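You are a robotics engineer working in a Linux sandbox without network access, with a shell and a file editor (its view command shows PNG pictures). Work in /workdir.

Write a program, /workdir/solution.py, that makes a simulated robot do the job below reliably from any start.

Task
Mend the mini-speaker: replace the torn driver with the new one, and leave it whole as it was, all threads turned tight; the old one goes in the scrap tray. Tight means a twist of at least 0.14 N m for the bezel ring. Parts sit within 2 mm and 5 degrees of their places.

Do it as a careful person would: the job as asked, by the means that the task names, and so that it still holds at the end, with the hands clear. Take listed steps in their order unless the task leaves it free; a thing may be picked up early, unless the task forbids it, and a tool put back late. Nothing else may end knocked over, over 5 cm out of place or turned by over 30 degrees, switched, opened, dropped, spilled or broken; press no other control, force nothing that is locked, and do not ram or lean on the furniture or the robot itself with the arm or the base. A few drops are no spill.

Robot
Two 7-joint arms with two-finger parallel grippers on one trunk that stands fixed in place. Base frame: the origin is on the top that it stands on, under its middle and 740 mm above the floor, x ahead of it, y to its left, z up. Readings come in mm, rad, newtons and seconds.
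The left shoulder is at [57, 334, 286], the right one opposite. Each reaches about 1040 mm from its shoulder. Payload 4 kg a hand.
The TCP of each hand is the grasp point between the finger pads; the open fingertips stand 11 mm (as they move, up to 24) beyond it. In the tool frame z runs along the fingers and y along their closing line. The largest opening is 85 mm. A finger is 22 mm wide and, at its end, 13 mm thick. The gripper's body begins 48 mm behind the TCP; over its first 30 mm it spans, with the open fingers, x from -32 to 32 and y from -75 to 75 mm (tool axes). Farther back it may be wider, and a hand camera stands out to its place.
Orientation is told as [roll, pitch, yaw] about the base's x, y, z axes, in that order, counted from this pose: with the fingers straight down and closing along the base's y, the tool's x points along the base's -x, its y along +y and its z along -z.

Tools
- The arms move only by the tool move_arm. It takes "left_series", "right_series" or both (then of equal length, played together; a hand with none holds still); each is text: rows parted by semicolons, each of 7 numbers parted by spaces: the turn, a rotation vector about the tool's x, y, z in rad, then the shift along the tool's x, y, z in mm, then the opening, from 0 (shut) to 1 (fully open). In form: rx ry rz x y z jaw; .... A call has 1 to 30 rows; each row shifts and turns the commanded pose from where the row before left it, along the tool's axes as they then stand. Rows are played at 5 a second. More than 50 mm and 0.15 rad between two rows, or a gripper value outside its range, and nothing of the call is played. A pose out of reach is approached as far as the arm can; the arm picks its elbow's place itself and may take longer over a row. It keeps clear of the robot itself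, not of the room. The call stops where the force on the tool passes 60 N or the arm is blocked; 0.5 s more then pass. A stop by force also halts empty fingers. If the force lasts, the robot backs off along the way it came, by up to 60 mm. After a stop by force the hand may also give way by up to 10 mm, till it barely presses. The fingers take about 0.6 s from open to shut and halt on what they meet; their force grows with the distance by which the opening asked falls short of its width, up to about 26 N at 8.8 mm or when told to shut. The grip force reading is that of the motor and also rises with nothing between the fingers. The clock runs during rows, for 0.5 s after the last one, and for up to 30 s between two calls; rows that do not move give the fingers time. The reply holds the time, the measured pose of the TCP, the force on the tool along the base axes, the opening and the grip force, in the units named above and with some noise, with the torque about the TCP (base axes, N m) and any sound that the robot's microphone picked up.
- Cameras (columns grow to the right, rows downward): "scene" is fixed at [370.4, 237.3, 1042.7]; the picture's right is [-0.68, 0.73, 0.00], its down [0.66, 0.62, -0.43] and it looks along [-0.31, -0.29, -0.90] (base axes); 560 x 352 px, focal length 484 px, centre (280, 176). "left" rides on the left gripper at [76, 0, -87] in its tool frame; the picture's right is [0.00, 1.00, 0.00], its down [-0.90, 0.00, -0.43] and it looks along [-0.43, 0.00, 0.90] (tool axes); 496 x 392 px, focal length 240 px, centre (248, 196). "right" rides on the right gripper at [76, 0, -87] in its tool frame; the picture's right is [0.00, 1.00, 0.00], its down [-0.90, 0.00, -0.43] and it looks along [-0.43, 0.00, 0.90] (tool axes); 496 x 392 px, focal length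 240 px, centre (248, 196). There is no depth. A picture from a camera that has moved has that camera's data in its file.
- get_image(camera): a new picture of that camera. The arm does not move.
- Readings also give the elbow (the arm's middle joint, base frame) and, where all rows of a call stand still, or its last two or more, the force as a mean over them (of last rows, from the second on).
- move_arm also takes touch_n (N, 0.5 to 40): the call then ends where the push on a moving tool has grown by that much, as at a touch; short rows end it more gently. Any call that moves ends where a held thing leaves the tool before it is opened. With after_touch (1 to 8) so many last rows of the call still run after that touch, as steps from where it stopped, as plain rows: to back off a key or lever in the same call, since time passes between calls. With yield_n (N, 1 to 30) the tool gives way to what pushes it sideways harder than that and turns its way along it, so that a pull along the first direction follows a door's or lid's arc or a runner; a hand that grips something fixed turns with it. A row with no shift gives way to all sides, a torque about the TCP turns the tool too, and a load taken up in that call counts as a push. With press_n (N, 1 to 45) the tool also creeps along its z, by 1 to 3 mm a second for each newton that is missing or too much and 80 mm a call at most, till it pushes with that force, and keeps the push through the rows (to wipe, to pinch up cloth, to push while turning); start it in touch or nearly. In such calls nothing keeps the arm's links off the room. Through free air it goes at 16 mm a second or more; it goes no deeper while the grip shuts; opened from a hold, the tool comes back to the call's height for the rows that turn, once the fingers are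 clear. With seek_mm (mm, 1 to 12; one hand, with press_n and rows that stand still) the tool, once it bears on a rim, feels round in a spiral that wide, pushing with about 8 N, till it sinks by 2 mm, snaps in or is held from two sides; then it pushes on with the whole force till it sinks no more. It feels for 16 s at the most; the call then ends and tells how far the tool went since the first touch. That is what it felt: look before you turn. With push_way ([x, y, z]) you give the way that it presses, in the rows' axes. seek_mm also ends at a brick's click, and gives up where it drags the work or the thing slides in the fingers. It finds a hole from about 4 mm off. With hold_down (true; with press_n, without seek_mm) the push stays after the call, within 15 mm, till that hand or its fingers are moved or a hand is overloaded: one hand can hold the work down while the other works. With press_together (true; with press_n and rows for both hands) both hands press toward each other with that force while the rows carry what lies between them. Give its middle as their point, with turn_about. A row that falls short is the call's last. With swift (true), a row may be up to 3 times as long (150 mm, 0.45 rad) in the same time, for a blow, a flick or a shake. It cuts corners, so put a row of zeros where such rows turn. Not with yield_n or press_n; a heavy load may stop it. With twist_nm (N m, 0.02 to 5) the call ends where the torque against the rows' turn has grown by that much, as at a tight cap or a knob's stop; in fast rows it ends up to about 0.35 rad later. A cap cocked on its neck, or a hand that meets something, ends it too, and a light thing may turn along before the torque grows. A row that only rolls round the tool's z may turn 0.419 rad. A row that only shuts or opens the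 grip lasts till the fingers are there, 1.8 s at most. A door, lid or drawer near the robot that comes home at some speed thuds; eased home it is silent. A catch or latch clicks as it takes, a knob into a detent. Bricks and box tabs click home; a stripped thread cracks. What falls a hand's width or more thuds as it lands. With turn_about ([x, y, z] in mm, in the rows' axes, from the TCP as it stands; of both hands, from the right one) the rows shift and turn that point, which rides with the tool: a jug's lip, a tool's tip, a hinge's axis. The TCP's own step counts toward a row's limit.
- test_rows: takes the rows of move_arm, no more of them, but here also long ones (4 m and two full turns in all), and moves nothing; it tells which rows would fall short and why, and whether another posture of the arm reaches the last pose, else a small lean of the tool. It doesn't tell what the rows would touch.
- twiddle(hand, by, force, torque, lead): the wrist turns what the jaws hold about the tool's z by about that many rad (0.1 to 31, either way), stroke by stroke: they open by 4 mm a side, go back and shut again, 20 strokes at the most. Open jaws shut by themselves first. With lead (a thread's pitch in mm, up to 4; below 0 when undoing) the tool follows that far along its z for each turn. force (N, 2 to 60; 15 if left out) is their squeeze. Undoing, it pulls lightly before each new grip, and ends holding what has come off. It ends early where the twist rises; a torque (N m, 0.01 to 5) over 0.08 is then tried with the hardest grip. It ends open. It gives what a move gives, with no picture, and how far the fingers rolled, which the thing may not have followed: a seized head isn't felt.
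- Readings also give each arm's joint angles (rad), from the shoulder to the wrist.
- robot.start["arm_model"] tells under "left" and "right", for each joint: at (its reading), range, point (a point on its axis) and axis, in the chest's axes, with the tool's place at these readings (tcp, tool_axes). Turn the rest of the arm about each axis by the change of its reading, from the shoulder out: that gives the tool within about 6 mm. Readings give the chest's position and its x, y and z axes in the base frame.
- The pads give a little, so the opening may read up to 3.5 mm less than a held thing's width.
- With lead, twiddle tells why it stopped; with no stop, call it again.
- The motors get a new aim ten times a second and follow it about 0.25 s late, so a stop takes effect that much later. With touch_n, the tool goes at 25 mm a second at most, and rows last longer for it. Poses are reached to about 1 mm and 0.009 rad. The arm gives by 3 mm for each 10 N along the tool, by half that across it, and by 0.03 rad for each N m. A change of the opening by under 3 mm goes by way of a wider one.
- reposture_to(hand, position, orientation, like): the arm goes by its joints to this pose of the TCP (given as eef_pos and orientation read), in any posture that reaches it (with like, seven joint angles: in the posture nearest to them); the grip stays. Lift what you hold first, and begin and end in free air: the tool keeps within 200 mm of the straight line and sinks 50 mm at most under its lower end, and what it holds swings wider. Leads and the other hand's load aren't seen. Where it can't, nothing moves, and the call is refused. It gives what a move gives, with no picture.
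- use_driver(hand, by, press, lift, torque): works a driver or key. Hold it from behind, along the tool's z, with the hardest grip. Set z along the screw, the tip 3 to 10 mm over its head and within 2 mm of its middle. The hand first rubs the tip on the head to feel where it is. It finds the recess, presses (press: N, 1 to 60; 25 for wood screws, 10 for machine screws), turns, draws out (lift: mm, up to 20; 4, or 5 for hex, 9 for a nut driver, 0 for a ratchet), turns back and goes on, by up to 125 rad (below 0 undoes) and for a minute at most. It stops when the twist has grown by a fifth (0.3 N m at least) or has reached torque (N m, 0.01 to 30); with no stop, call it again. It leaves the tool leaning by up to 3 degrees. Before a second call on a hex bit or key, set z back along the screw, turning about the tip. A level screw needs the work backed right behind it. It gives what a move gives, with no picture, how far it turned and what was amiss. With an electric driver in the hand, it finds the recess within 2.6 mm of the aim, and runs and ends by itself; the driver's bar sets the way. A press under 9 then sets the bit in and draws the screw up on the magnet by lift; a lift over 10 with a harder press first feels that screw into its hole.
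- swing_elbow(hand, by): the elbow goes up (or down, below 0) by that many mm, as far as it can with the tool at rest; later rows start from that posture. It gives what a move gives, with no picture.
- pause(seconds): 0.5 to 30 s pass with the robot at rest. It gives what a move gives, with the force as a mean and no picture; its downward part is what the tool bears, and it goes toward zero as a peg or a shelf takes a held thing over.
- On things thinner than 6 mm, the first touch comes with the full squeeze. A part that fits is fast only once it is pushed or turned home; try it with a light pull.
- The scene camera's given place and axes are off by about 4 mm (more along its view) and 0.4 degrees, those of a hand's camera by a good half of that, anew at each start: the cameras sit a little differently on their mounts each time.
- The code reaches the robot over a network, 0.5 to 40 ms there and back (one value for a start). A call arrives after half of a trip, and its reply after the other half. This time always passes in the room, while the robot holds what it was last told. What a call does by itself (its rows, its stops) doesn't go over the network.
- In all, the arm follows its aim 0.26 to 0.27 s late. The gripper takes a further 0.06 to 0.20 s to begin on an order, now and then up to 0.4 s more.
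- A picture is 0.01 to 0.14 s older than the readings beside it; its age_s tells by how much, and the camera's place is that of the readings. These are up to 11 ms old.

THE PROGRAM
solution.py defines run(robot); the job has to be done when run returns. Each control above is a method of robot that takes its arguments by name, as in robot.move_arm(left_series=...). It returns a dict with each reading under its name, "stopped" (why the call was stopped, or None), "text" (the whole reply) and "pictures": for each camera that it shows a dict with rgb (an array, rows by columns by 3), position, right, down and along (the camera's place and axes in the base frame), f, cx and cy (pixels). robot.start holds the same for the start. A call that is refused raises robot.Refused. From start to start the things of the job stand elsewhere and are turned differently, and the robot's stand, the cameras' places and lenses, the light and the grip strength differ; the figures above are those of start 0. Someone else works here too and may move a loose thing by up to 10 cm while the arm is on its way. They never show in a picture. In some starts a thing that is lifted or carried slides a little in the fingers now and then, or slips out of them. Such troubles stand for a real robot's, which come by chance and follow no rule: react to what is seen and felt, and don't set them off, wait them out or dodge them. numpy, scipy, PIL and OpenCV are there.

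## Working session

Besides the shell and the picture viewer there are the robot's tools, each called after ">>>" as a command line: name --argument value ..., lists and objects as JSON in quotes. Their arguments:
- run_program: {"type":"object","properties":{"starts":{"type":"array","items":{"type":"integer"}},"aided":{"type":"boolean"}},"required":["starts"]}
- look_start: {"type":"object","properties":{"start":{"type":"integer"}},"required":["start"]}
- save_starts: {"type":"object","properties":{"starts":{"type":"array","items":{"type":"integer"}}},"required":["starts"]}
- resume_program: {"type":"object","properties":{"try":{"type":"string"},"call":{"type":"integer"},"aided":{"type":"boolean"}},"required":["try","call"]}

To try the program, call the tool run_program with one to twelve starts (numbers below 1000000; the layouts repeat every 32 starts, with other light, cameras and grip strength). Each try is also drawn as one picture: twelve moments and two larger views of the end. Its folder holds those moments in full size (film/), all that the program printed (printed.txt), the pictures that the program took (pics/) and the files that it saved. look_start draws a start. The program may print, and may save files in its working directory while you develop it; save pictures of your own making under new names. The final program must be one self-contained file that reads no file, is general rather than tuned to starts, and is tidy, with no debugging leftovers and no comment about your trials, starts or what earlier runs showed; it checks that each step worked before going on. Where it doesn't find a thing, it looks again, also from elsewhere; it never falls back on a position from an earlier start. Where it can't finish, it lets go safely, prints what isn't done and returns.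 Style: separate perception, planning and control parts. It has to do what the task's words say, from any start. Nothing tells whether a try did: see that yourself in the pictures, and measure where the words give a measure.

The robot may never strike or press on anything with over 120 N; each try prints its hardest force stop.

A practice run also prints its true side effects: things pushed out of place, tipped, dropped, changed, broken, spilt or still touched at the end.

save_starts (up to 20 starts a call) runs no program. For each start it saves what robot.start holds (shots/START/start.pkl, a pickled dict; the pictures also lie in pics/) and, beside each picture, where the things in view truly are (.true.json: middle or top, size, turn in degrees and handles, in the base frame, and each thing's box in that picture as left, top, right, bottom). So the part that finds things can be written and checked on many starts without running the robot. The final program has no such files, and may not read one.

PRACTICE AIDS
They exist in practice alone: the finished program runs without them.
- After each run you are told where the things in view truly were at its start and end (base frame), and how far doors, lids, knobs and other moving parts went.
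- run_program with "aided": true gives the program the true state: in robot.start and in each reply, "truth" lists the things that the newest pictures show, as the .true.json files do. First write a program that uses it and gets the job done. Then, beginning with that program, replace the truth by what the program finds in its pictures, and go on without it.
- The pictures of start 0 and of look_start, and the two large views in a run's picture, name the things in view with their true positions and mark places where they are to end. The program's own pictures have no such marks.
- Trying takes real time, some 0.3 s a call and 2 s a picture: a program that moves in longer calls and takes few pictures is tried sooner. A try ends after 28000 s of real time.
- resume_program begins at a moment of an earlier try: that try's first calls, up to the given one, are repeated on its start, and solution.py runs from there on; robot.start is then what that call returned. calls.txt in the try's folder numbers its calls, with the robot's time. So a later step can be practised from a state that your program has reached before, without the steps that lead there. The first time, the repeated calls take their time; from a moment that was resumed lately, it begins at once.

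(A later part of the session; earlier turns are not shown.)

```bash
cd /workdir; cat src/a_head.py; cat src/e_job.py
```

```text
"""Mend the mini-speaker: swap its torn driver for the new one.

The ring is unscrewed, ring and mesh cap are laid aside, the torn driver goes
into the scrap tray, the new one takes its place, and cap and ring go back on.
To turn the ring, the fingertips press on its top face: the press lets the
table hold the body, so that no hand comes near the speaker's buttons.

Units are mm, rad, N and N m, in the robot's base frame, where the table top is
z = 0. A pose is the vector [x, y, z, roll, pitch, yaw] of the TCP. Its yaw is
not wrapped, so it also tells how far the wrist is wound up.
"""
import copy
import itertools
import math
from contextlib import suppress
from functools import partial
from typing import NamedTuple

import cv2
import numpy as np
from scipy import ndimage
from scipy.spatial.transform import Rotation


class Trouble(Exception):
    """The job cannot go on."""


class Setback(Trouble):
    """A step failed in a way that another try can mend."""


# =============================================================================
# What is known beforehand: the parts and the robot
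# =============================================================================

class Part(NamedTuple):
    name: str
    radius: float
    height: float
    seat: float     # height of its foot on the speaker
    tips: float     # height over its foot down to which the fingertips reach in a grip
    lead_in: float  # how far over its seat its foot can first meet the speaker


RING = Part("bezel ring", 29.5, 30.0, 49.0, 8.0, 24.0)
CAP = Part("mesh cap", 24.0, 10.0, 63.0, 2.5, 4.0)
NEW_DRIVER = Part("new driver", 23.5, 27.0, 39.0, 17.2, 15.0)
TORN_DRIVER = Part("torn driver", 23.5, 27.0, 39.0, 17.2, 15.0)
SPEAKER = Part("speaker", 29.5, 76.0, 0.0, 55.0, 0.0)

SHOULDER_HEIGHT = 46.0   # of the speaker's body; the tight ring rests on it
NECK_HEIGHT = 54.0
THREAD_PITCH = 1.5
THREAD_LENGTH = 14.2     # rad from tight to free
TRAY = "scrap tray"
TRAY_WALL = 7.0
TRAY_SIZE = (130.0, 100.0)
TRAY_HEIGHT = 28.0
TRAY_FLOOR = 4.0

FULL_OPENING = 85.0
WRIST_LENGTH = 310.0
FINGERS_DOWN = np.diag([-1.0, 1.0, -1.0])


def tip_length(opening):
    """How far the fingertips stand beyond the TCP at this opening."""
    return float(np.interp(opening, [0, 47, 59, 75, 85], [23.8, 21.3, 19.2, 14.8, 10.7]))


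def pose_at(xy, z, yaw, roll=0.0, pitch=0.0):
    return np.array([xy[0], xy[1], z, roll, pitch, yaw], float)


def tool_axes(poses):
    """The tool's axes as matrix columns, for one pose or an array of poses."""
    return Rotation.from_euler("xyz", np.asarray(poses)[..., 3:]).as_matrix() @ FINGERS_DOWN


def raised(pose, by):
    return pose + np.array([0, 0, by, 0, 0, 0], float)


def at_height(pose, z):
    return raised(pose, z - pose[2])


def wrapped(angle):
    return (angle + math.pi) % (2 * math.pi) - math.pi


def distance(a, b):
    """Distance between two places, seen from above."""
    return math.hypot(a[0] - b[0], a[1] - b[1])


class Cylinder(NamedTuple):
    """An upright cylinder that stands on the table."""
    centre: np.ndarray
    radius: float
    top: float

    def gap(self, points):
        across = np.hypot(points[..., 0] - self.centre[0], points[..., 1] - self.centre[1])
        return corner_gap(across - self.radius, points[..., 2] - self.top)

    def top_rim(self):
        return np.array([[self.centre[0] + self.radius * math.cos(angle),
                          self.centre[1] + self.radius * math.sin(angle), self.top]
                         for angle in np.arange(20) * math.pi / 10])


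class Block(NamedTuple):
    """A box that stands on the table, turned about the vertical."""
    centre: np.ndarray
    size: tuple
    turn: float
    top: float

    def inset(self, points):
        """How far the points lie inside the outline, seen from above."""
        dx, dy = points[..., 0] - self.centre[0], points[..., 1] - self.centre[1]
        cos, sin = math.cos(self.turn), math.sin(self.turn)
        return -corner_gap(np.abs(cos * dx + sin * dy) - self.size[0] / 2,
                           np.abs(cos * dy - sin * dx) - self.size[1] / 2)

    def gap(self, points):
        return corner_gap(-self.inset(points), points[..., 2] - self.top)


class Tray(Block):
    """An open box: only its walls are in the way."""

    def gap(self, points):
        beside = np.abs(self.inset(points) - TRAY_WALL / 2) - TRAY_WALL / 2
        return corner_gap(beside, points[..., 2] - self.top)


class Rod(NamedTuple):
    foot: np.ndarray
    head: np.ndarray
    radius: float

    def gap(self, points):
        axis = self.head - self.foot
        along = np.clip((points - self.foot) @ axis / (axis @ axis), 0, 1)
        return np.linalg.norm(points - self.foot - along[..., None] * axis, axis=-1) - self.radius


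def corner_gap(a, b):
    """Signed distance to a square corner, from the distances to its two faces."""
    return np.hypot(np.maximum(a, 0), np.maximum(b, 0)) + np.minimum(np.maximum(a, b), 0)


# The robot's camera mast and the feet of its arms stand among the parts.
ROBOT_BODY = (
    Cylinder(np.zeros(2), 50.0, 50.0),
    Block(np.array([-21.0, 0.0]), (188.0, 54.0), 0.0, 112.0),
    Rod(np.array([0.0, 0.0, 110.0]), np.array([-180.0, 0.0, 810.0]), 23.0),
    Cylinder(np.array([57.0, 334.0]), 62.0, 380.0),
    Cylinder(np.array([57.0, -334.0]), 62.0, 380.0),
)


def hand_boxes(opening):
    """Boxes (x, y and z ranges in the tool frame) that enclose fingers, hand and cameras."""
    tip, half = tip_length(opening), opening / 2
    fingers = [((-11.5, 11.5), (half, half + 13), (tip - 38, tip)),
               ((-19.5, 19.5), (half - 2, half + 24), (tip - 52, tip - 38)),
               ((-19.5, 19.5), (0, half + 33), (-78, tip - 52))]
    mirrored = [(x, (-y[1], -y[0]), z) for x, y, z in fingers]
    return fingers + mirrored + [((-32, 32), (-40, 40), (-100, -48)),
                                 ((32, 98), (-17, 17), (-114, -70)),
                                 ((-64, 40), (-34, 34), (-145, -98)),
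                                 ((-42, 80), (-47, 47), (-185, -135)),
                                 ((-42, 42), (-42, 42), (-350, -185))]


class Load(NamedTuple):
    """A part in the fingers, with the middle of its foot and its upward axis in the tool frame."""
    part: Part
    foot: np.ndarray
    axis: np.ndarray
    width: float

    def rims(self, heights, count=16):
        """Points around the part at these heights over its foot, in the tool frame."""
        across = np.cross([0.0, 1.0, 0.0], self.axis)
        across /= np.linalg.norm(across)
        angles = np.linspace(0, 2 * math.pi, count, endpoint=False)[:, None]
        rim = np.cos(angles) * across + np.sin(angles) * np.cross(self.axis, across)
        return np.vstack([self.foot + h * self.axis + self.part.radius * rim for h in heights])


class Worker:
    """Looks, picks and places with one hand, while the other waits out of the way."""

    HOVER = 50.0   # how far over a part the hand stops to look at it

    def __init__(self, robot):
        readings = Readings(robot)
        self.arms = {hand: Arm(readings, hand) for hand in ("left", "right")}
        self.eyes = {hand: Eye(robot.start, hand) for hand in self.arms}
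        self.world = World()
        self.load = self.view = self.load_view = None
        self.take(max(self.arms.values(), key=lambda arm: arm.reach.side * arm.pose[1]))

    # ----- choosing the hand

    def take(self, arm):
        self.arm, self.eye = arm, self.eyes[arm.hand]
        self.other = next(other for other in self.arms.values() if other is not arm)
        self.planner = Planner(arm.reach, self.world)
        self.world.idle_arm = self.other.solids()

    def change_hands(self):
        side = self.arm.reach.side
        self.go(pose_at((420.0, 300.0 * side), 420.0, side * math.pi / 2))
        self.take(self.other)

    def ease(self, arm, things):
        """How much reach the arm has to spare for all these things.

        Over the speaker the hand must be upright; elsewhere it may lean to reach farther in."""
        spares = []
        for thing in things:
            place = self.world.tray.centre if thing is TRAY else self.world.places[thing]
            spare = arm.reach.spare(pose_at(place, 40.0, 0.0))
            spares.append(spare + {SPEAKER: 0.0, TRAY: 125.0}.get(thing, 60.0))
        return min(spares)

    def choose_hand(self, *things, enough=0.0):
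        """Changes hands if only the other reaches these things; tells whether one does."""
        self.find(*things)
        own, other = self.ease(self.arm, things), self.ease(self.other, things)
        if own < enough and other > max(own, 0.0):
            self.change_hands()
        return max(own, other) > 0

    # ----- moving and looking

    def go(self, goal, ignore=()):
        arm = self.arm
        points = hand_points(arm.opening, self.load)
        for pose in self.planner.route(arm.pose, goal, points, ignore):
            arm.travel(pose, 30.0 if self.load else 40.0)
            self.check_grip()
        if arm.read("elbow")[2] < 430:
            arm.readings.call("swing_elbow", hand=arm.hand, by=120)

    def check_grip(self):
        if self.load and self.arm.opening < self.load.width - 12:
            part, self.load = self.load.part, None
            self.world.places[part] = None
            raise Setback(f"the {part.name} slipped from the fingers")

    def look(self):
        """Takes a picture, corrects the world by it and returns the things that it shows."""
        self.arm.rest()
        self.check_grip()
        self.view, self.load_view = self.eye.views(self.arm.picture(), self.arm.opening, self.load)
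        return self.world.update(self.view, self.eye.calibrated)

    def lookouts(self):
        """Poses from which the table can be overlooked, the nearer side first."""
        side = math.copysign(1.0, self.arm.pose[1])
        yaw = 0.3 * self.arm.reach.side
        return [pose_at((x, side * y), z, yaw, pitch=pitch) for x, y, z, pitch in
                ((250, 110, 315, 0.5), (250, -110, 315, 0.5), (330, 0, 320, 0.3),
                 (170, 0, 260, 0.4))]

    def missing(self, things):
        places = {**self.world.places, TRAY: self.world.tray}
        return [thing for thing in things if thing in places and places[thing] is None]

    def find(self, *things):
        """Looks for things from one lookout after the other, until their places are known."""
        for lookout in self.lookouts():
            if not self.missing(things):
                return
            with suppress(Setback):
                self.go(lookout)
            self.look()
        for thing in self.missing(things):
            raise Setback(f"the {getattr(thing, 'name', thing)} was not found")

    def survey(self):
        self.change_hands()
        for lookout in self.lookouts()[:2]:
            self.go(lookout)
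            self.look()

    def calibrate(self, part):
        """Looks at a part from several sides and heights to learn how the camera is mounted."""
        if self.eye.calibrated:
            return
        sightings = []
        for rise, share in ((115, 0.0), (115, 1.0), (45, 1.0), (45, 0.5), (45, 0.0)):
            self.find(part)
            foot = self.world.places[part]
            poses = np.array([pose_at(foot, self.world.height_of(part) + rise, yaw)
                              for yaw in self.arm.reach.yaws(foot)])
            poses = poses[self.planner.room(poses, hand_points(self.arm.opening)) > 6]
            if len(poses):
                self.go(poses[round(share * (len(poses) - 1))])
                if part in self.look():
                    sightings.append((self.view, self.world.places[part]))
        if len(sightings) < 3 or not self.eye.calibrate(sightings, self.world.shape_of(part), 0.0,
                                                        self.world.solids([part])):
            raise Setback("the hand's camera could not be calibrated")
        self.look()

    def hover_over(self, thing, plan):
        """Goes to the pose that plan gives for the thing's place, until it is seen to be there."""
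        for _ in range(4):
            self.find(thing)
            place = self.world.places[thing]
            self.go(plan(place))
            if thing not in self.look():
                self.world.places[thing] = None
            elif distance(self.world.places[thing], place) < 6:
                return self.world.places[thing]
        raise Setback(f"the {thing.name} could not be seen from close by")

    # ----- picking

    def pick(self, part):
        """Grips a part, on the speaker or where it stands, and lifts it clear."""
        arm, world = self.arm, self.world
        seated = part in world.stack
        holder = SPEAKER if seated else part
        leans = (0.0,) if holder is SPEAKER else (0.0, 0.17, -0.17, 0.34, -0.34)
        self.calibrate(holder)

        def foot_at(place):
            return np.append(place[:2], part.seat if holder is SPEAKER else place[2])

        def grip_at(place):
            return self.planner.grip_pose(part, foot_at(place), arm.pose[5], [holder], leans)

        arm.set_jaw(grip_opening(part))
        place = self.hover_over(holder, lambda place: raised(grip_at(place), self.HOVER))
        grip = grip_at(place)
        self.go(raised(grip, self.HOVER))
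        if arm.move(raised(grip, 3.0), touch_n=5) or arm.home_in(grip):
            raise Setback(f"the fingers met something beside the {part.name}")
        arm.set_jaw(0.0)
        if abs(arm.opening - 2 * part.radius) > 3.5:
            arm.set_jaw(grip_opening(part))
            raise Setback(f"the fingers did not close on the {part.name}")
        axes = tool_axes(arm.pose)
        foot = (foot_at(place) - arm.pose[:3]) @ axes
        self.load = Load(part, foot * [1, 0, 1], axes[2] * [1, 0, 1], arm.opening)
        if seated:
            world.stack.remove(part)
        else:
            del world.places[part]
        arm.ease_up(grip, 6.0)
        note("picked", part.name, arm.opening, "weight", arm.weight())
        if seated:
            arm.ease_up(grip, part.lead_in - 2)
        self.check_grip()

    # ----- placing

    def let_go(self):
        """Opens the fingers around the load; returns where its foot then is."""
        arm, load = self.arm, self.load
        arm.set_jaw(release_opening(load.part))
        self.load = None
        return arm.pose[:3] + tool_axes(arm.pose) @ load.foot

    def draw_off(self, part, pose):
        """Draws the open fingers up from a part, and looks at it."""
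        self.arm.ease_up(pose, part.height - part.tips + 2)
        self.arm.travel(raised(pose, self.HOVER))
        return self.look()

    def set_down(self, pose):
        """Lowers the load until it stands, about at this pose, and lets go of it."""
        arm, part = self.arm, self.load.part
        self.go(raised(pose, 12.0))
        touched = arm.feel_down(pose, pose[2] - 5.0, step=4.0)
        self.check_grip()
        note("set down", part.name, arm.pose[2] - pose[2], touched)
        self.world.places[part] = self.let_go()
        if part not in self.draw_off(part, pose):
            self.world.places[part] = None

    def lay_aside(self, also_for=None):
        self.set_down(self.planner.aside_pose(self.load, self.arm.pose, self.arm.pose[5], also_for))

    def lay_in_tray(self):
        world = self.world
        for _ in range(4):
            self.find(TRAY)
            before = world.tray
            pose = self.planner.scrap_pose(self.load, self.arm.pose[5])
            self.go(raised(pose, 75.0))
            if TRAY not in self.look():
                world.tray = None
            elif distance(world.tray.centre, before.centre) < 8:
                self.set_down(pose)
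                return
        raise Setback("the tray could not be seen from close by")

    def seat(self):
        """Lowers the load into its seat on the speaker."""
        arm, world, part = self.arm, self.world, self.load.part

        def pose_over(place):
            foot = np.append(place[:2], part.seat)
            return self.planner.seating_pose(self.load, foot, arm.pose[5])

        rise = 75.0 if part is RING else 55.0
        place = self.hover_over(SPEAKER, lambda place: raised(pose_over(place), rise))
        load, quality = measure_load(self.load_view, self.load)
        note("load", part.name, self.load.foot, load.foot, self.load.axis, load.axis, quality)
        pose = pose_over(place)
        self.go(raised(pose, part.lead_in + 14), [SPEAKER])
        arm.feel_down(pose, pose[2] + part.lead_in + 2)
        arm.home_in(raised(pose, part.lead_in + 2))
        touched = arm.feel_down(pose, pose[2] - 7.0)
        note("seat", part.name, arm.pose[:3] - pose[:3], arm.push)
        self.check_grip()
        if not touched or arm.pose[2] > pose[2] + (1.8 if part is CAP else 9):
            arm.ease_up(pose, pose[2] + part.lead_in + 4 - arm.pose[2])
            raise Setback(f"the {part.name} does not go into its seat")
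        self.let_go()
        world.stack.append(part)
        self.draw_off(part, pose)
        self.find(SPEAKER)
        note("seated", world.seated(self.view, part))

    def make_room(self):
        """Moves the speaker a little, if the hand has too little room there to turn its ring."""
        arm, world = self.arm, self.world
        self.find(SPEAKER)
        place = self.planner.roomier_place(world.places[SPEAKER] * [1, 1, 0])
        note("hand", arm.hand, "mount", self.eye.error, "shift to", place)
        if place is not None:
            self.pick(SPEAKER)
            poses = self.planner.setting_poses(self.load, place)
            pose = poses[np.abs(poses[:, 5] - arm.pose[5]).argmin()]
            arm.travel(raised(pose, 5.0), 10.0)
            arm.feel_down(pose, pose[2] - 3.0)
            self.check_grip()
            world.places[SPEAKER] = self.let_go() * [1, 1, 0]
            self.draw_off(SPEAKER, pose)

    def recover(self):
        """After a setback: frees the hand from where it is, and takes a fresh look."""
        arm = self.arm
        with suppress(Setback):
            self.check_grip()
        arm.travel(at_height(arm.pose, max(arm.pose[2] + 10.0, 150.0)), 15.0)
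        if not self.load:
            arm.set_jaw(FULL_OPENING)
        self.look()

    # ----- turning the ring

    def touch_ring(self, sense):
        """Sets the fingertips on the ring for a stroke (sense 1 unscrews, -1 screws down).

        Returns the height of the ring's top and the turn that there is room for."""
        self.choose_hand(SPEAKER)
        self.calibrate(SPEAKER)
        arm, tips = self.arm, tip_length(TURNING_OPENING)

        def stroke_start(place):
            low, high = self.planner.turning_range(place)
            return pose_at(place, SPEAKER.height + tips + 18.0, low if sense > 0 else high)

        if arm.jaw != TURNING_OPENING:
            arm.set_jaw(TURNING_OPENING)
        place = self.hover_over(SPEAKER, stroke_start)
        room = np.ptp(self.planner.turning_range(place))
        if room < 0.3:
            raise Setback("the hand has no room to turn the ring")
        line = at_height(stroke_start(place), SPEAKER.height + place[2] + tips)
        self.go(raised(line, 15.0), [SPEAKER])
        if not (arm.feel_down(line, line[2] + 4.0, 6.0) or arm.home_in(raised(line, 3.5))
                or arm.feel_down(line, line[2] - 6.0)):
            raise Setback("the fingertips do not find the ring")
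        arm.press(LIGHT_PRESS)
        note("ring", place, arm.pose[2] - tips, room, arm.push)
        return arm.pose[2] - tips, room


LIGHT_PRESS = 14.0
FIRM_PRESS = 33.0
SNUG_TWIST = 0.09
TIGHT_TWIST = 0.22


class Repair:
    """The steps of the job, in their order."""

    MOST_SETBACKS = 6

    def __init__(self, robot):
        self.worker = Worker(robot)
        self.world = self.worker.world
        self.prepared = self.loose = self.tight = False
        self.tight_height = None
        self.unscrewed_by = 0.0

    def open_steps(self):
        """What is still to do, judged from how things now stand."""
        worker, world = self.worker, self.world
        held = worker.load and worker.load.part
        closed = TORN_DRIVER in world.stack
        steps = [
            (not self.prepared, "find the parts", self.prepare),
            (not self.loose, "unscrew the bezel ring", self.unscrew),
            *[(closed and (part in world.stack or part is held), f"take off the {part.name}",
               partial(self.bring, part, None)) for part in (RING, CAP)],
            (NEW_DRIVER not in world.stack and not world.in_tray(TORN_DRIVER),
             "scrap the torn driver", partial(self.bring, TORN_DRIVER, TRAY)),
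            *[(closed or part not in world.stack, f"fit the {part.name}",
               partial(self.bring, part, SPEAKER)) for part in (NEW_DRIVER, CAP, RING)],
            (not self.tight, "screw the bezel ring tight", self.screw_tight)]
        return [(name, step) for is_open, name, step in steps if is_open]

    def work(self):
        setbacks = 0
        while self.open_steps():
            name, step = self.open_steps()[0]
            try:
                step()
                note("done", name)
            except Setback:
                setbacks += 1
                if setbacks > self.MOST_SETBACKS:
                    raise
                self.worker.recover()

    def prepare(self):
        worker = self.worker
        if not self.world.tray:
            worker.survey()
        worker.choose_hand(SPEAKER, NEW_DRIVER, TRAY, enough=25.0)
        worker.calibrate(SPEAKER)
        worker.make_room()
        self.prepared = True

    def bring(self, part, target):
        """Carries a part to the speaker or the tray, or with no target lays it aside."""
        worker = self.worker
        if not worker.load:
            worker.find(part)
            source = SPEAKER if part in self.world.stack else part
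            if not worker.choose_hand(source, target or source):
                worker.choose_hand(source)
                worker.pick(part)
                worker.lay_aside(also_for=worker.other.reach)
                return
            worker.pick(part)
        {None: worker.lay_aside, TRAY: worker.lay_in_tray, SPEAKER: worker.seat}[target]()

    def unscrew(self):
        worker = self.worker
        for _ in range(30):
            height, room = worker.touch_ring(1)
            arm = worker.arm
            self.tight_height = self.tight_height or height
            if height < self.tight_height + 0.3:
                arm.press(FIRM_PRESS)
                self.unscrewed_by = arm.turn(min(room, 0.8), 0.14)
                room -= self.unscrewed_by
                arm.press(LIGHT_PRESS)
            self.unscrewed_by += arm.turn(min(room, THREAD_LENGTH + 0.6 - self.unscrewed_by), 0.2)
            note("turned", self.unscrewed_by, arm.pose[2] - tip_length(TURNING_OPENING), arm.read("moment"))
            arm.lift_off()
            if self.unscrewed_by > THREAD_LENGTH + 0.4:
                self.loose = True
                return
        raise Trouble("the ring does not come loose")

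    def screw_tight(self):
        worker, snug, firm_stops = self.worker, False, 0
        for _ in range(14):
            height, room = worker.touch_ring(-1)
            arm = worker.arm
            if snug:
                arm.press(FIRM_PRESS)
                turned = arm.turn(-min(room, 1.0), 0.04, TIGHT_TWIST)
            else:
                turned = arm.turn(-room, 0.2, SNUG_TWIST)
            note("turned", turned, arm.resisted, arm.read("moment"), height - self.tight_height)
            firm_stops += snug and arm.resisted
            snug = snug or arm.resisted
            arm.lift_off()
            if firm_stops == 2:
                self.tight = True
                return
        raise Trouble("the ring does not get tight")

    def withdraw(self):
        worker = self.worker
        if worker.load:
            worker.lay_aside()
        worker.go(at_height(worker.arm.pose, max(worker.arm.pose[2], 200.0)))
        worker.look()


def run(robot):
    repair = Repair(robot)
    try:
        repair.work()
    except (Trouble, robot.Refused) as trouble:
        undone = "; ".join(name for name, _ in repair.open_steps())
        print(f"Stopped: {trouble}. Not done: {undone}.")
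    repair.withdraw()
```

```bash
cd /workdir; cat src/b_see.py
```

```text
# =============================================================================
# Perception
# =============================================================================

TABLE_COLOUR = np.array([0.845, 1.0, 0.865], np.float32)
FULL_CONTRAST = {"light": 0.16, "green": 0.04, "teal": 0.10}
GOOD_FIT = 0.72
WORK_AREA = (np.array([150.0, 0.0]), (220.0, 350.0))   # middle and half sides


def colour_cues(rgb):
    """Brightness, and how much greener and bluer than grey each pixel is."""
    red, green, blue = np.moveaxis(rgb, -1, 0)
    return {"light": (red + green + blue) / 3, "green": green - (red + blue) / 2,
            "teal": blue - red}


def balanced(rgb):
    """The picture scaled so that the table, its greenest large surface, has its known colour."""
    rgb = np.asarray(rgb, np.float32)
    small = cv2.blur(rgb, (5, 5))[::4, ::4]
    cues = colour_cues(small)
    green = cues["green"] / (cues["light"] + 1)
    plain = (cues["light"] > 25) & (np.abs(cues["teal"]) < 0.3 * cues["light"]) & (green < 0.35)
    if plain.sum() < 50:
        return rgb / 128
    table = plain & (green > np.percentile(green[plain], 90) - 0.04)
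    return rgb * TABLE_COLOUR / np.median(small[table], axis=0)


def colour_classes(rgb):
    """For each colour of the job, a picture of where it shows."""
    rgb = cv2.GaussianBlur(rgb, (0, 0), 0.8)
    cues = colour_cues(rgb)
    light = cues["light"]
    green, teal = cues["green"] / (light + 0.04), cues["teal"] / (light + 0.04)
    red = rgb[..., 0] > 1.75 * np.maximum(rgb[..., 1], rgb[..., 2]) + 0.05
    return {"table": (green > 0.085) & (green < 0.3) & (np.abs(teal) < 0.16) & (light > 0.2),
            "dark": (light < 0.62) & (green < 0.11) & (np.abs(teal) < 0.2),
            "metal": (light > 0.4) & (green < 0.1) & (np.abs(teal) < 0.15),
            "teal": teal > 0.2,
            "brown": (teal < -0.2) & (green < 0.1) & ~red,
            "red": red}


class Camera(NamedTuple):
    position: np.ndarray
    axes: np.ndarray    # rows: right, down, along
    focal: float
    centre: np.ndarray

    def project(self, points):
        local = (points - self.position) @ self.axes.T
        return self.centre + self.focal * local[..., :2] / np.maximum(local[..., 2:], 1.0)

    def remounted(self, error):
        """The camera shifted (3 values) and turned (3 values) along its own axes."""
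        turn = Rotation.from_rotvec(error[3:]).as_matrix()
        return self._replace(position=self.position + error[:3] @ self.axes,
                             axes=turn.T @ self.axes)

    def in_frame(self, origin, axes):
        """The same camera, told in another frame."""
        return self._replace(position=(self.position - origin) @ axes, axes=self.axes @ axes)


def camera_of(picture):
    return Camera(np.array(picture["position"], float),
                  np.array([picture[key] for key in ("right", "down", "along")], float),
                  picture["f"], np.array([picture["cx"], picture["cy"]]) - 0.5)


class View:
    """A picture with its camera, its colour cues and what the hand hides in it."""

    def __init__(self, rgb, camera):
        rgb = balanced(rgb)
        self.camera = camera
        self.cues = colour_cues(cv2.GaussianBlur(rgb, (0, 0), 0.6))
        self.classes = colour_classes(rgb)
        self.clear = np.ones(rgb.shape[:2], np.uint8)

    def with_camera(self, camera):
        view = copy.copy(self)
        view.camera = camera
        return view

    def hide(self, points):
        """Marks the outline of a convex thing as hiding the picture."""
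        pixels = np.clip(self.camera.project(points), -4000, 4000).round().astype(np.int32)
        outline = cv2.convexHull(pixels)
        self.clear = self.clear.copy()
        cv2.fillConvexPoly(self.clear, outline, 0)
        cv2.polylines(self.clear, [outline], True, 0, 5)

    def lookup(self, layer, pixels):
        """The layer's values at the nearest pixels; zero outside the picture."""
        columns, rows = np.moveaxis(np.rint(pixels).astype(int), -1, 0)
        inside = (rows >= 3) & (columns >= 3) & (rows < layer.shape[0] - 3) \
            & (columns < layer.shape[1] - 3)
        return layer[rows * inside, columns * inside] * inside

    def sample(self, cue, pixels):
        return ndimage.map_coordinates(self.cues[cue], [pixels[..., 1], pixels[..., 0]],
                                       order=1, mode="nearest")

    def sees(self, points, solids=()):
        """Which points are in the picture, with neither the hand nor a solid before them."""
        seen = self.lookup(self.clear, self.camera.project(points)) > 0
        if solids:
            shares = np.linspace(0.0, 1.0, 28)[1:].reshape(-1, *[1] * points.ndim) ** 1.5
            rays = points + shares * (self.camera.position - points)
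            for solid in solids:
                seen &= solid.gap(rays).min(axis=0) > 1.0
        return seen


class Rim(NamedTuple):
    """A circular edge of a part. Going outward in the picture, its cue rises or falls."""
    radius: float
    height: float
    cue: str
    rise: int
    side: int = 0        # it shows all round (0), only facing the camera (1) or only behind (-1)
    sharp: bool = True   # exact enough to measure by


class Band(NamedTuple):
    """A circle on a part's surface that has one colour."""
    radius: float
    height: float
    colour: str
    side: int = 0


class Shape(NamedTuple):
    """How a round thing looks. Its blinds are cylinders (radius, foot, top) that hide marks."""
    rims: tuple
    bands: tuple
    blinds: tuple = ()


DRIVER_RIMS = (Rim(18.65, 27.0, "light", 1), Rim(23.5, 24.0, "green", 1, -1, sharp=False))
SHAPES = {
    RING: Shape((Rim(19.7, 30.0, "green", -1), Rim(29.4, 29.3, "green", 1)),
                (Band(22.5, 30.0, "metal"), Band(26.5, 30.0, "metal"))),
    CAP: Shape((Rim(23.7, 10.0, "light", 1, -1), Rim(23.7, 0.0, "light", 1, 1)),
               (Band(3.0, 10.0, "dark"), Band(12.0, 10.0, "dark"), Band(21.5, 10.0, "dark"))),
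    NEW_DRIVER: Shape(DRIVER_RIMS + (Rim(4.2, 22.0, "light", -1, sharp=False),),
                      (Band(10.0, 25.0, "dark"), Band(15.0, 26.0, "dark"))),
    TORN_DRIVER: Shape(DRIVER_RIMS[:1] + (Rim(15.8, 26.0, "light", -1, sharp=False),),
                       (Band(3.0, 25.0, "brown"), Band(21.5, 25.0, "brown"))),
    SPEAKER: Shape((Rim(19.7, 76.0, "light", 1), Rim(29.4, 75.3, "green", 1),
                    Rim(29.5, 45.5, "teal", 1, 1, sharp=False)),
                   (Band(8.0, 74.0, "dark"), Band(14.0, 74.0, "dark"), Band(24.5, 76.0, "metal"),
                    Band(29.5, 30.0, "teal", 1))),
}
# The speaker without its ring, whatever else is on it.
OPEN_BODY = Shape((Rim(29.5, 46.0, "teal", -1), Rim(25.0, 46.0, "teal", 1, 1)),
                  (Band(27.3, 46.0, "teal"),),
                  ((25.0, 46.0, 54.0), (24.0, 54.0, 73.0)))


def mark_points(mark, shape, feet, eye, count):
    """Points of a rim or band for each foot place, and which of them the shape itself shows."""
    angles = np.linspace(0, 2 * math.pi, count, endpoint=False)
    outward = np.stack([np.cos(angles), np.sin(angles), np.zeros(count)], axis=1)
    offsets = mark.radius * outward + [0, 0, mark.height]
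    points = feet[..., None, :] + offsets
    sight = eye - points
    slope = sight[..., :2] / np.maximum(sight[..., 2:], 1.0)
    facing = (slope * outward[:, :2]).sum(axis=-1)
    shown = {0: np.ones_like(facing, bool), 1: facing > 0.08, -1: facing < 0.0}[mark.side]
    for radius, foot, top in shape.blinds:
        if mark.radius > radius + 0.5:
            nearest = -mark.radius * facing / ((slope ** 2).sum(axis=-1) + 1e-9)
            climb = np.clip(nearest, foot - mark.height, top - mark.height)
            passing = np.linalg.norm(offsets[:, :2] + climb[..., None] * slope, axis=-1)
            shown &= passing > radius + 1.2
    return points, outward, shown


def shares_of(values, shown):
    """Mean of the values that are shown, and a weight that falls where few are."""
    count = shown.sum(axis=-1)
    return (values * shown).sum(axis=-1) / np.maximum(count, 1), \
        np.minimum(count / shown.shape[-1] / 0.3, 1.0)


def weighted_mean(shares):
    values, weights = np.array(shares).swapaxes(0, 1)
    return (values * weights).sum(axis=0) / np.maximum(weights.sum(axis=0), 0.6 * len(shares))


def band_shares(view, shape, feet, solids=()):
    shares = []
    for band in shape.bands:
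        points, _, shown = mark_points(band, shape, feet, view.camera.position, 14)
        right = view.lookup(view.classes[band.colour], view.camera.project(points))
        shares.append(shares_of(right, shown & view.sees(points, solids)))
    return shares


def rim_shares(view, shape, feet, reach):
    """How well the contrast across each rim fits, judged from reach inside and outside it."""
    shares = []
    for rim in shape.rims:
        points, outward, shown = mark_points(rim, shape, feet, view.camera.position, 24)
        inner, outer = (view.camera.project(points + way * reach * outward) for way in (-1, 1))
        light = view.sample("light", inner) + view.sample("light", outer) + 0.1
        contrast = rim.rise * (view.sample(rim.cue, outer) - view.sample(rim.cue, inner)) / light
        shares.append(shares_of(np.clip(contrast / FULL_CONTRAST[rim.cue], -1, 1),
                                shown & view.sees(points)))
    return shares


class Trace(NamedTuple):
    """Where the points of a rim were found in a picture."""
    offsets: np.ndarray   # the points, from the part's foot
    pixels: np.ndarray
    normals: np.ndarray
    looked_for: float     # share of the rim that was in sight
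    found: float          # share of the rim that was found

    def misses(self, camera, foot, turn=np.eye(3)):
        pixels = camera.project(foot + self.offsets @ turn.T)
        return ((pixels - self.pixels) * self.normals).sum(axis=1)


def trace_rim(view, shape, rim, foot, reach, solids=(), turn=np.eye(3)):
    """Looks across a rim, reach pixels to either side, for the edge that it makes."""
    count = 72
    camera = view.camera.in_frame(foot, turn)
    offsets, outward, shown = mark_points(rim, shape, np.zeros(3), camera.position, count)
    shown &= view.sees(foot + offsets @ turn.T, solids)
    pixels = camera.project(offsets)
    along = np.roll(pixels, -1, axis=0) - np.roll(pixels, 1, axis=0)
    along /= np.linalg.norm(along, axis=1, keepdims=True) + 1e-9
    normals = along[:, ::-1] * [1, -1]
    normals *= np.sign(((camera.project(offsets + outward) - pixels) * normals).sum())

    across = np.arange(-reach - 1.5, reach + 1.6, 0.5)
    grid = pixels[:, None, None] + across[:, None, None] * normals[:, None, None] \
        + np.array([-1.0, 0.0, 1.0])[:, None] * along[:, None, None]
    profile = view.sample(rim.cue, grid).mean(axis=2)
    light = 2 * view.sample("light", grid).mean(axis=(1, 2)) + 0.1
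    slope = rim.rise * (profile[:, 4:] - profile[:, :-4])
    peak = slope[:, 1:-1].argmax(axis=1) + 1
    before, top, after = (slope[np.arange(count), peak + step] for step in (-1, 0, 1))
    found = shown & (top >= np.maximum(before, after)) \
        & (top / light > 0.3 * FULL_CONTRAST[rim.cue])
    shift = across[peak + 2] + 0.25 * (after - before) / np.maximum(2 * top - before - after, 1e-6)
    return Trace(offsets[found], (pixels + shift[:, None] * normals)[found], normals[found],
                 shown.mean(), found.mean())


def robust_fit(misses, start, spread, rounds=6):
    """The values near start (give or take spread) for which the misses, in pixels, are least."""
    values, spread = np.array(start, float), np.array(spread, float)
    for _ in range(rounds):
        now = misses(values)
        slopes = np.stack([(misses(values + step) - now) / 1e-3
                           for step in 1e-3 * np.diag(spread)], axis=1)
        weights = 1.0 / (1.0 + (now / 0.5) ** 2)
        normal = slopes.T @ (slopes * weights[:, None]) + np.eye(len(values))
        pull = slopes.T @ (weights * now) + (values - start) / spread
        values = values - spread * np.linalg.solve(normal, pull)
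    return values


class Sighting(NamedTuple):
    foot: np.ndarray
    quality: float   # 1 where every mark of the shape is seen in its place


def fit_quality(view, shape, foot, solids=(), turn=np.eye(3)):
    traces = [trace_rim(view, shape, rim, foot, 1.0 if rim.sharp else 2.0, solids, turn)
              for rim in shape.rims]
    rims = [(t.found / max(t.looked_for, 1e-3), min(t.looked_for / 0.3, 1.0)) for t in traces]
    return float(min(weighted_mean(rims),
                     0.2 + weighted_mean(band_shares(view, shape, foot, solids))))


def measure(view, shape, foot, solids=(), height_spread=0.05):
    """Fits a shape that is known to be within a few pixels of this foot place."""
    height = foot[2]
    for reach in (3.5, 2.0, 1.5):
        traces = [trace_rim(view, shape, rim, foot, reach, solids)
                  for rim in shape.rims if rim.sharp]
        foot = robust_fit(
            lambda place: np.concatenate([t.misses(view.camera, place) for t in traces]),
            [foot[0], foot[1], height], [10.0, 10.0, height_spread])
    return Sighting(foot, fit_quality(view, shape, foot, solids))


def grid_around(centre, span, step):
    ticks = [np.arange(-half, half + step / 2, step) for half in np.broadcast_to(span, 2)]
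    return np.stack(np.meshgrid(*ticks, indexing="ij"), axis=-1) + centre[:2]


def search(view, shape, feet, solids=(), height_spread=0.05):
    """Sightings of a shape at or near any of these foot places, the best first."""
    colour = weighted_mean(band_shares(view, shape, feet))
    likely = np.argsort(-colour)[:4000]
    feet = feet[likely]
    score = colour[likely] + 2 * weighted_mean(rim_shares(view, shape, feet, 2.0))
    sightings = []
    while len(sightings) < 4 and score.max() > 1.0:
        foot = feet[score.argmax()]
        score[np.linalg.norm(feet - foot, axis=1) < 12] = 0
        sightings.append(measure(view, shape, foot, solids, height_spread))
    return sorted(sightings, key=lambda sighting: -sighting.quality)


def find_tray(view, solids):
    """The red tray, as the rectangle that covers most red and least else; None if not seen."""
    step = 2.5
    places = grid_around(*WORK_AREA, step)
    points = np.dstack([places, np.full(places.shape[:2], TRAY_HEIGHT)])
    seen = view.sees(points)
    red = view.lookup(view.classes["red"], view.camera.project(points)) & seen
    near = ndimage.binary_dilation(red, iterations=16) & seen
    seen[near] = view.sees(points[near], solids)
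    evidence = np.where(red, 1.0, -1.0).astype(np.float32) * seen
    window = grid_around(np.zeros(2), 85.0, step)
    best_score, best = 0.0, None
    for turn in np.arange(0, math.pi, math.pi / 36):
        cover = Tray(np.zeros(2), TRAY_SIZE, turn, TRAY_HEIGHT).inset(window) > 0
        scores = cv2.filter2D(evidence, -1, cover.astype(np.float32) / cover.sum(),
                              borderType=cv2.BORDER_CONSTANT)
        if scores.max() > best_score:
            best_score = scores.max()
            best = Tray(places[scores > best_score - 0.005].mean(axis=0), TRAY_SIZE, turn,
                        TRAY_HEIGHT)
    return best if best_score > 0.4 else None


class Eye:
    """One hand's camera, and the error of its mount."""

    MOUNT_SPREAD = (3.0, 3.0, 6.0, 0.005, 0.005, 0.005)

    def __init__(self, start, hand):
        pose = np.array([*start[f"{hand}_eef_pos"], *start[f"{hand}_orientation"]], float)
        self.in_tool = camera_of(start["pictures"][hand]).in_frame(pose[:3], tool_axes(pose))
        self.error = np.zeros(6)
        self.calibrated = False

    def views(self, picture, opening, load):
        """The picture as a view of the room, and as a view of the load in the tool frame."""
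        of_load = View(picture["rgb"], self.in_tool.remounted(self.error))
        for box in hand_boxes(opening)[:7]:
            of_load.hide(np.array(list(itertools.product(*box)), float))
        of_room = of_load.with_camera(of_load.camera)
        if load:
            of_room.hide(load.rims([0, load.part.height]))
        return of_room.with_camera(camera_of(picture).remounted(self.error)), of_load

    def calibrate(self, sightings, shape, height, solids):
        """Finds the mount's error from (view, foot) pairs of one thing that stood still.

        Tells whether the views then agree on the thing's place."""
        traced = [(view.camera, trace_rim(view, shape, rim, foot, 1.5, solids))
                  for view, foot in sightings for rim in shape.rims if rim.sharp]

        def misses(values):
            foot = np.append(values[6:], height)
            return [trace.misses(camera.remounted(values[:6]), foot) for camera, trace in traced]

        place = np.mean([foot[:2] for _, foot in sightings], axis=0)
        values = robust_fit(lambda values: np.concatenate(misses(values)),
                            [*np.zeros(6), *place], [*self.MOUNT_SPREAD, 20.0, 20.0], rounds=20)
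        if max(np.abs(miss).mean() for miss in misses(values) if len(miss) > 15) < 0.9:
            self.error, self.calibrated = self.error + values[:6], True
        return self.calibrated


def measure_load(view, load):
    """Where the load sits in the fingers now, with the quality of that fit."""
    shape = SHAPES[load.part]

    def frame(tilt):
        return Rotation.from_rotvec([0.0, tilt, 0.0]).as_matrix() @ FINGERS_DOWN

    values = np.append(load.foot, math.atan2(-load.axis[0], -load.axis[2]))
    expected = values.copy()
    for reach in (5.0, 3.0, 1.5):
        traces = [trace_rim(view, shape, rim, values[:3], reach, (), frame(values[3]))
                  for rim in shape.rims if rim.sharp]
        values = robust_fit(
            lambda v: np.concatenate([t.misses(view.camera, v[:3], frame(v[3])) for t in traces]),
            expected, [3.0, 1.0, 2.0, 0.03])
    upright = view.with_camera(view.camera.in_frame(values[:3], frame(values[3])))
    return (Load(load.part, values[:3], frame(values[3])[:, 2], load.width),
            fit_quality(upright, shape, np.zeros(3)))


class TableMap:
    """Where the table was seen bare, and where something unknown stands on it."""

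    STEP = 5.0
    SLOPE = 2.2       # unknown things are taken to rise this steeply, as the leaflet does
    TALLEST = 275.0

    def __init__(self):
        self.places = grid_around(np.array([200.0, 0.0]), (400.0, 500.0), self.STEP)
        self.bare = np.zeros(self.places.shape[:2], bool)
        self.covered = np.zeros_like(self.bare)
        self.explained = np.zeros_like(self.bare)
        self.depth = np.full(self.bare.shape, 1000.0)

    def note(self, view, solids, tray):
        points = np.dstack([self.places, np.zeros(self.bare.shape)])
        framed = view.sees(points)
        green = view.lookup(view.classes["table"], view.camera.project(points)) & framed
        self.bare |= green
        rest = framed & ~self.bare
        shaded = np.zeros_like(rest)
        shaded[rest] = ~view.sees(points[rest], solids)
        shaded = ndimage.binary_dilation(shaded, iterations=2)
        self.explained |= shaded
        self.covered |= rest & ~shaded
        if tray:
            self.explained |= tray.inset(points) > -10
            self.covered &= tray.inset(points) <= -10
        unknown = ~self.bare & (self.covered | ~self.explained)
        unknown = ndimage.binary_opening(unknown, np.ones((4, 4)), border_value=1)
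        self.depth = self.STEP * (ndimage.distance_transform_edt(unknown)
                                  - ndimage.distance_transform_edt(~unknown))

    def at(self, layer, points):
        cells = np.rint((points[..., :2] - self.places[0, 0]) / self.STEP).astype(int)
        cells = np.clip(cells, 0, np.array(layer.shape) - 1)
        return layer[cells[..., 0], cells[..., 1]]

    def gap(self, points):
        over = points[..., 2] - self.SLOPE * self.at(self.depth, points)
        return np.maximum(over / math.hypot(1, self.SLOPE), points[..., 2] - self.TALLEST)

    def bare_radius(self, points):
        """How far around these places the table is bare."""
        bare = ndimage.binary_closing(self.bare, np.ones((3, 3)))
        return self.at(self.STEP * ndimage.distance_transform_edt(bare), points)


class World:
    """What is known about the things on the table; each new picture corrects it."""

    def __init__(self):
        self.stack = [TORN_DRIVER, CAP, RING]              # on the speaker, from below
        self.places = {SPEAKER: None, NEW_DRIVER: None}    # feet of the loose things, if known
        self.tray = None
        self.table = TableMap()
        self.idle_arm = []

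    def height_of(self, part):
        if part is not SPEAKER:
            return part.height
        return self.stack[-1].seat + self.stack[-1].height if self.stack else NECK_HEIGHT

    def shape_of(self, part):
        return OPEN_BODY if part is SPEAKER and RING not in self.stack else SHAPES[part]

    def solids(self, ignore=()):
        solids = [Cylinder(foot[:2], part.radius, foot[2] + self.height_of(part))
                  for part, foot in self.places.items() if foot is not None and part not in ignore]
        return [*ROBOT_BODY, *solids, *([self.tray] if self.tray else [])]

    def obstacles(self, ignore=()):
        return [*self.solids(ignore), self.table, *self.idle_arm]

    def in_tray(self, part):
        foot = self.places.get(part)
        return foot is not None and self.tray is not None and self.tray.inset(foot) > 15

    def floor(self, centre, span):
        """Places on the table or in the tray, within span of a centre."""
        places = grid_around(centre, span, 2.5).reshape(-1, 2)
        inside = self.tray.inset(places) > 0 if self.tray else np.zeros(len(places))
        return np.column_stack([places, TRAY_FLOOR * inside])

    def sight(self, view, part, feet, height_spread):
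        """The part's foot, if it is seen standing free near one of these places."""
        solids = self.solids([part])
        for foot, quality in search(view, self.shape_of(part), feet, solids, height_spread):
            free = all(solid.gap(foot) > part.radius - 12 for solid in solids)
            if quality > GOOD_FIT and free:
                return foot
        return None

    def seated(self, view, part):
        """Where the part's foot is from its seat on the speaker, if it is seen about there."""
        seat = np.append(self.places[SPEAKER][:2], part.seat)
        foot, quality = measure(view, SHAPES[part], seat, self.solids([SPEAKER]), 1.5)
        return foot - seat if quality > GOOD_FIT else None

    def follow(self, view, part, height_spread):
        """Corrects a part's place from a view, and tells whether it shows there."""
        foot = self.places[part]
        if foot is not None:
            top = Cylinder(foot, part.radius, foot[2] + self.height_of(part)).top_rim()
            in_sight = view.sees(top, self.solids([part])).mean()
            if in_sight < 0.3:
                return False
            foot = self.sight(view, part, self.floor(foot, 10.0), height_spread)
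            if foot is None and in_sight < 0.9:
                return False
        if foot is None:
            foot = self.sight(view, part, self.floor(*WORK_AREA), height_spread)
        self.places[part] = foot
        return foot is not None

    def fell_back(self, view, part):
        """Whether a lost part shows in its seat on the speaker."""
        if self.places[SPEAKER] is None or self.height_of(SPEAKER) > part.seat + part.lead_in + 1:
            return False
        offset = self.seated(view, part)
        return offset is not None and np.linalg.norm(offset) < 3.0

    def update(self, view, calibrated):
        """Corrects the places from a view, and returns the things that it shows."""
        seen = set()
        for part in [part for part, foot in self.places.items() if foot is None]:
            if part is not SPEAKER and self.fell_back(view, part):
                self.stack.append(part)
                del self.places[part]
        tray = find_tray(view, [solid for solid in self.solids() if solid is not self.tray])
        if tray:
            self.tray = tray
            seen.add(TRAY)
        for part in self.places:
            on_thread = part is SPEAKER and RING in self.stack
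            if self.follow(view, part, 6.0 if not calibrated else 2.0 if on_thread else 0.05):
                seen.add(part)
        self.table.note(view, self.solids(), self.tray)
        return seen
```

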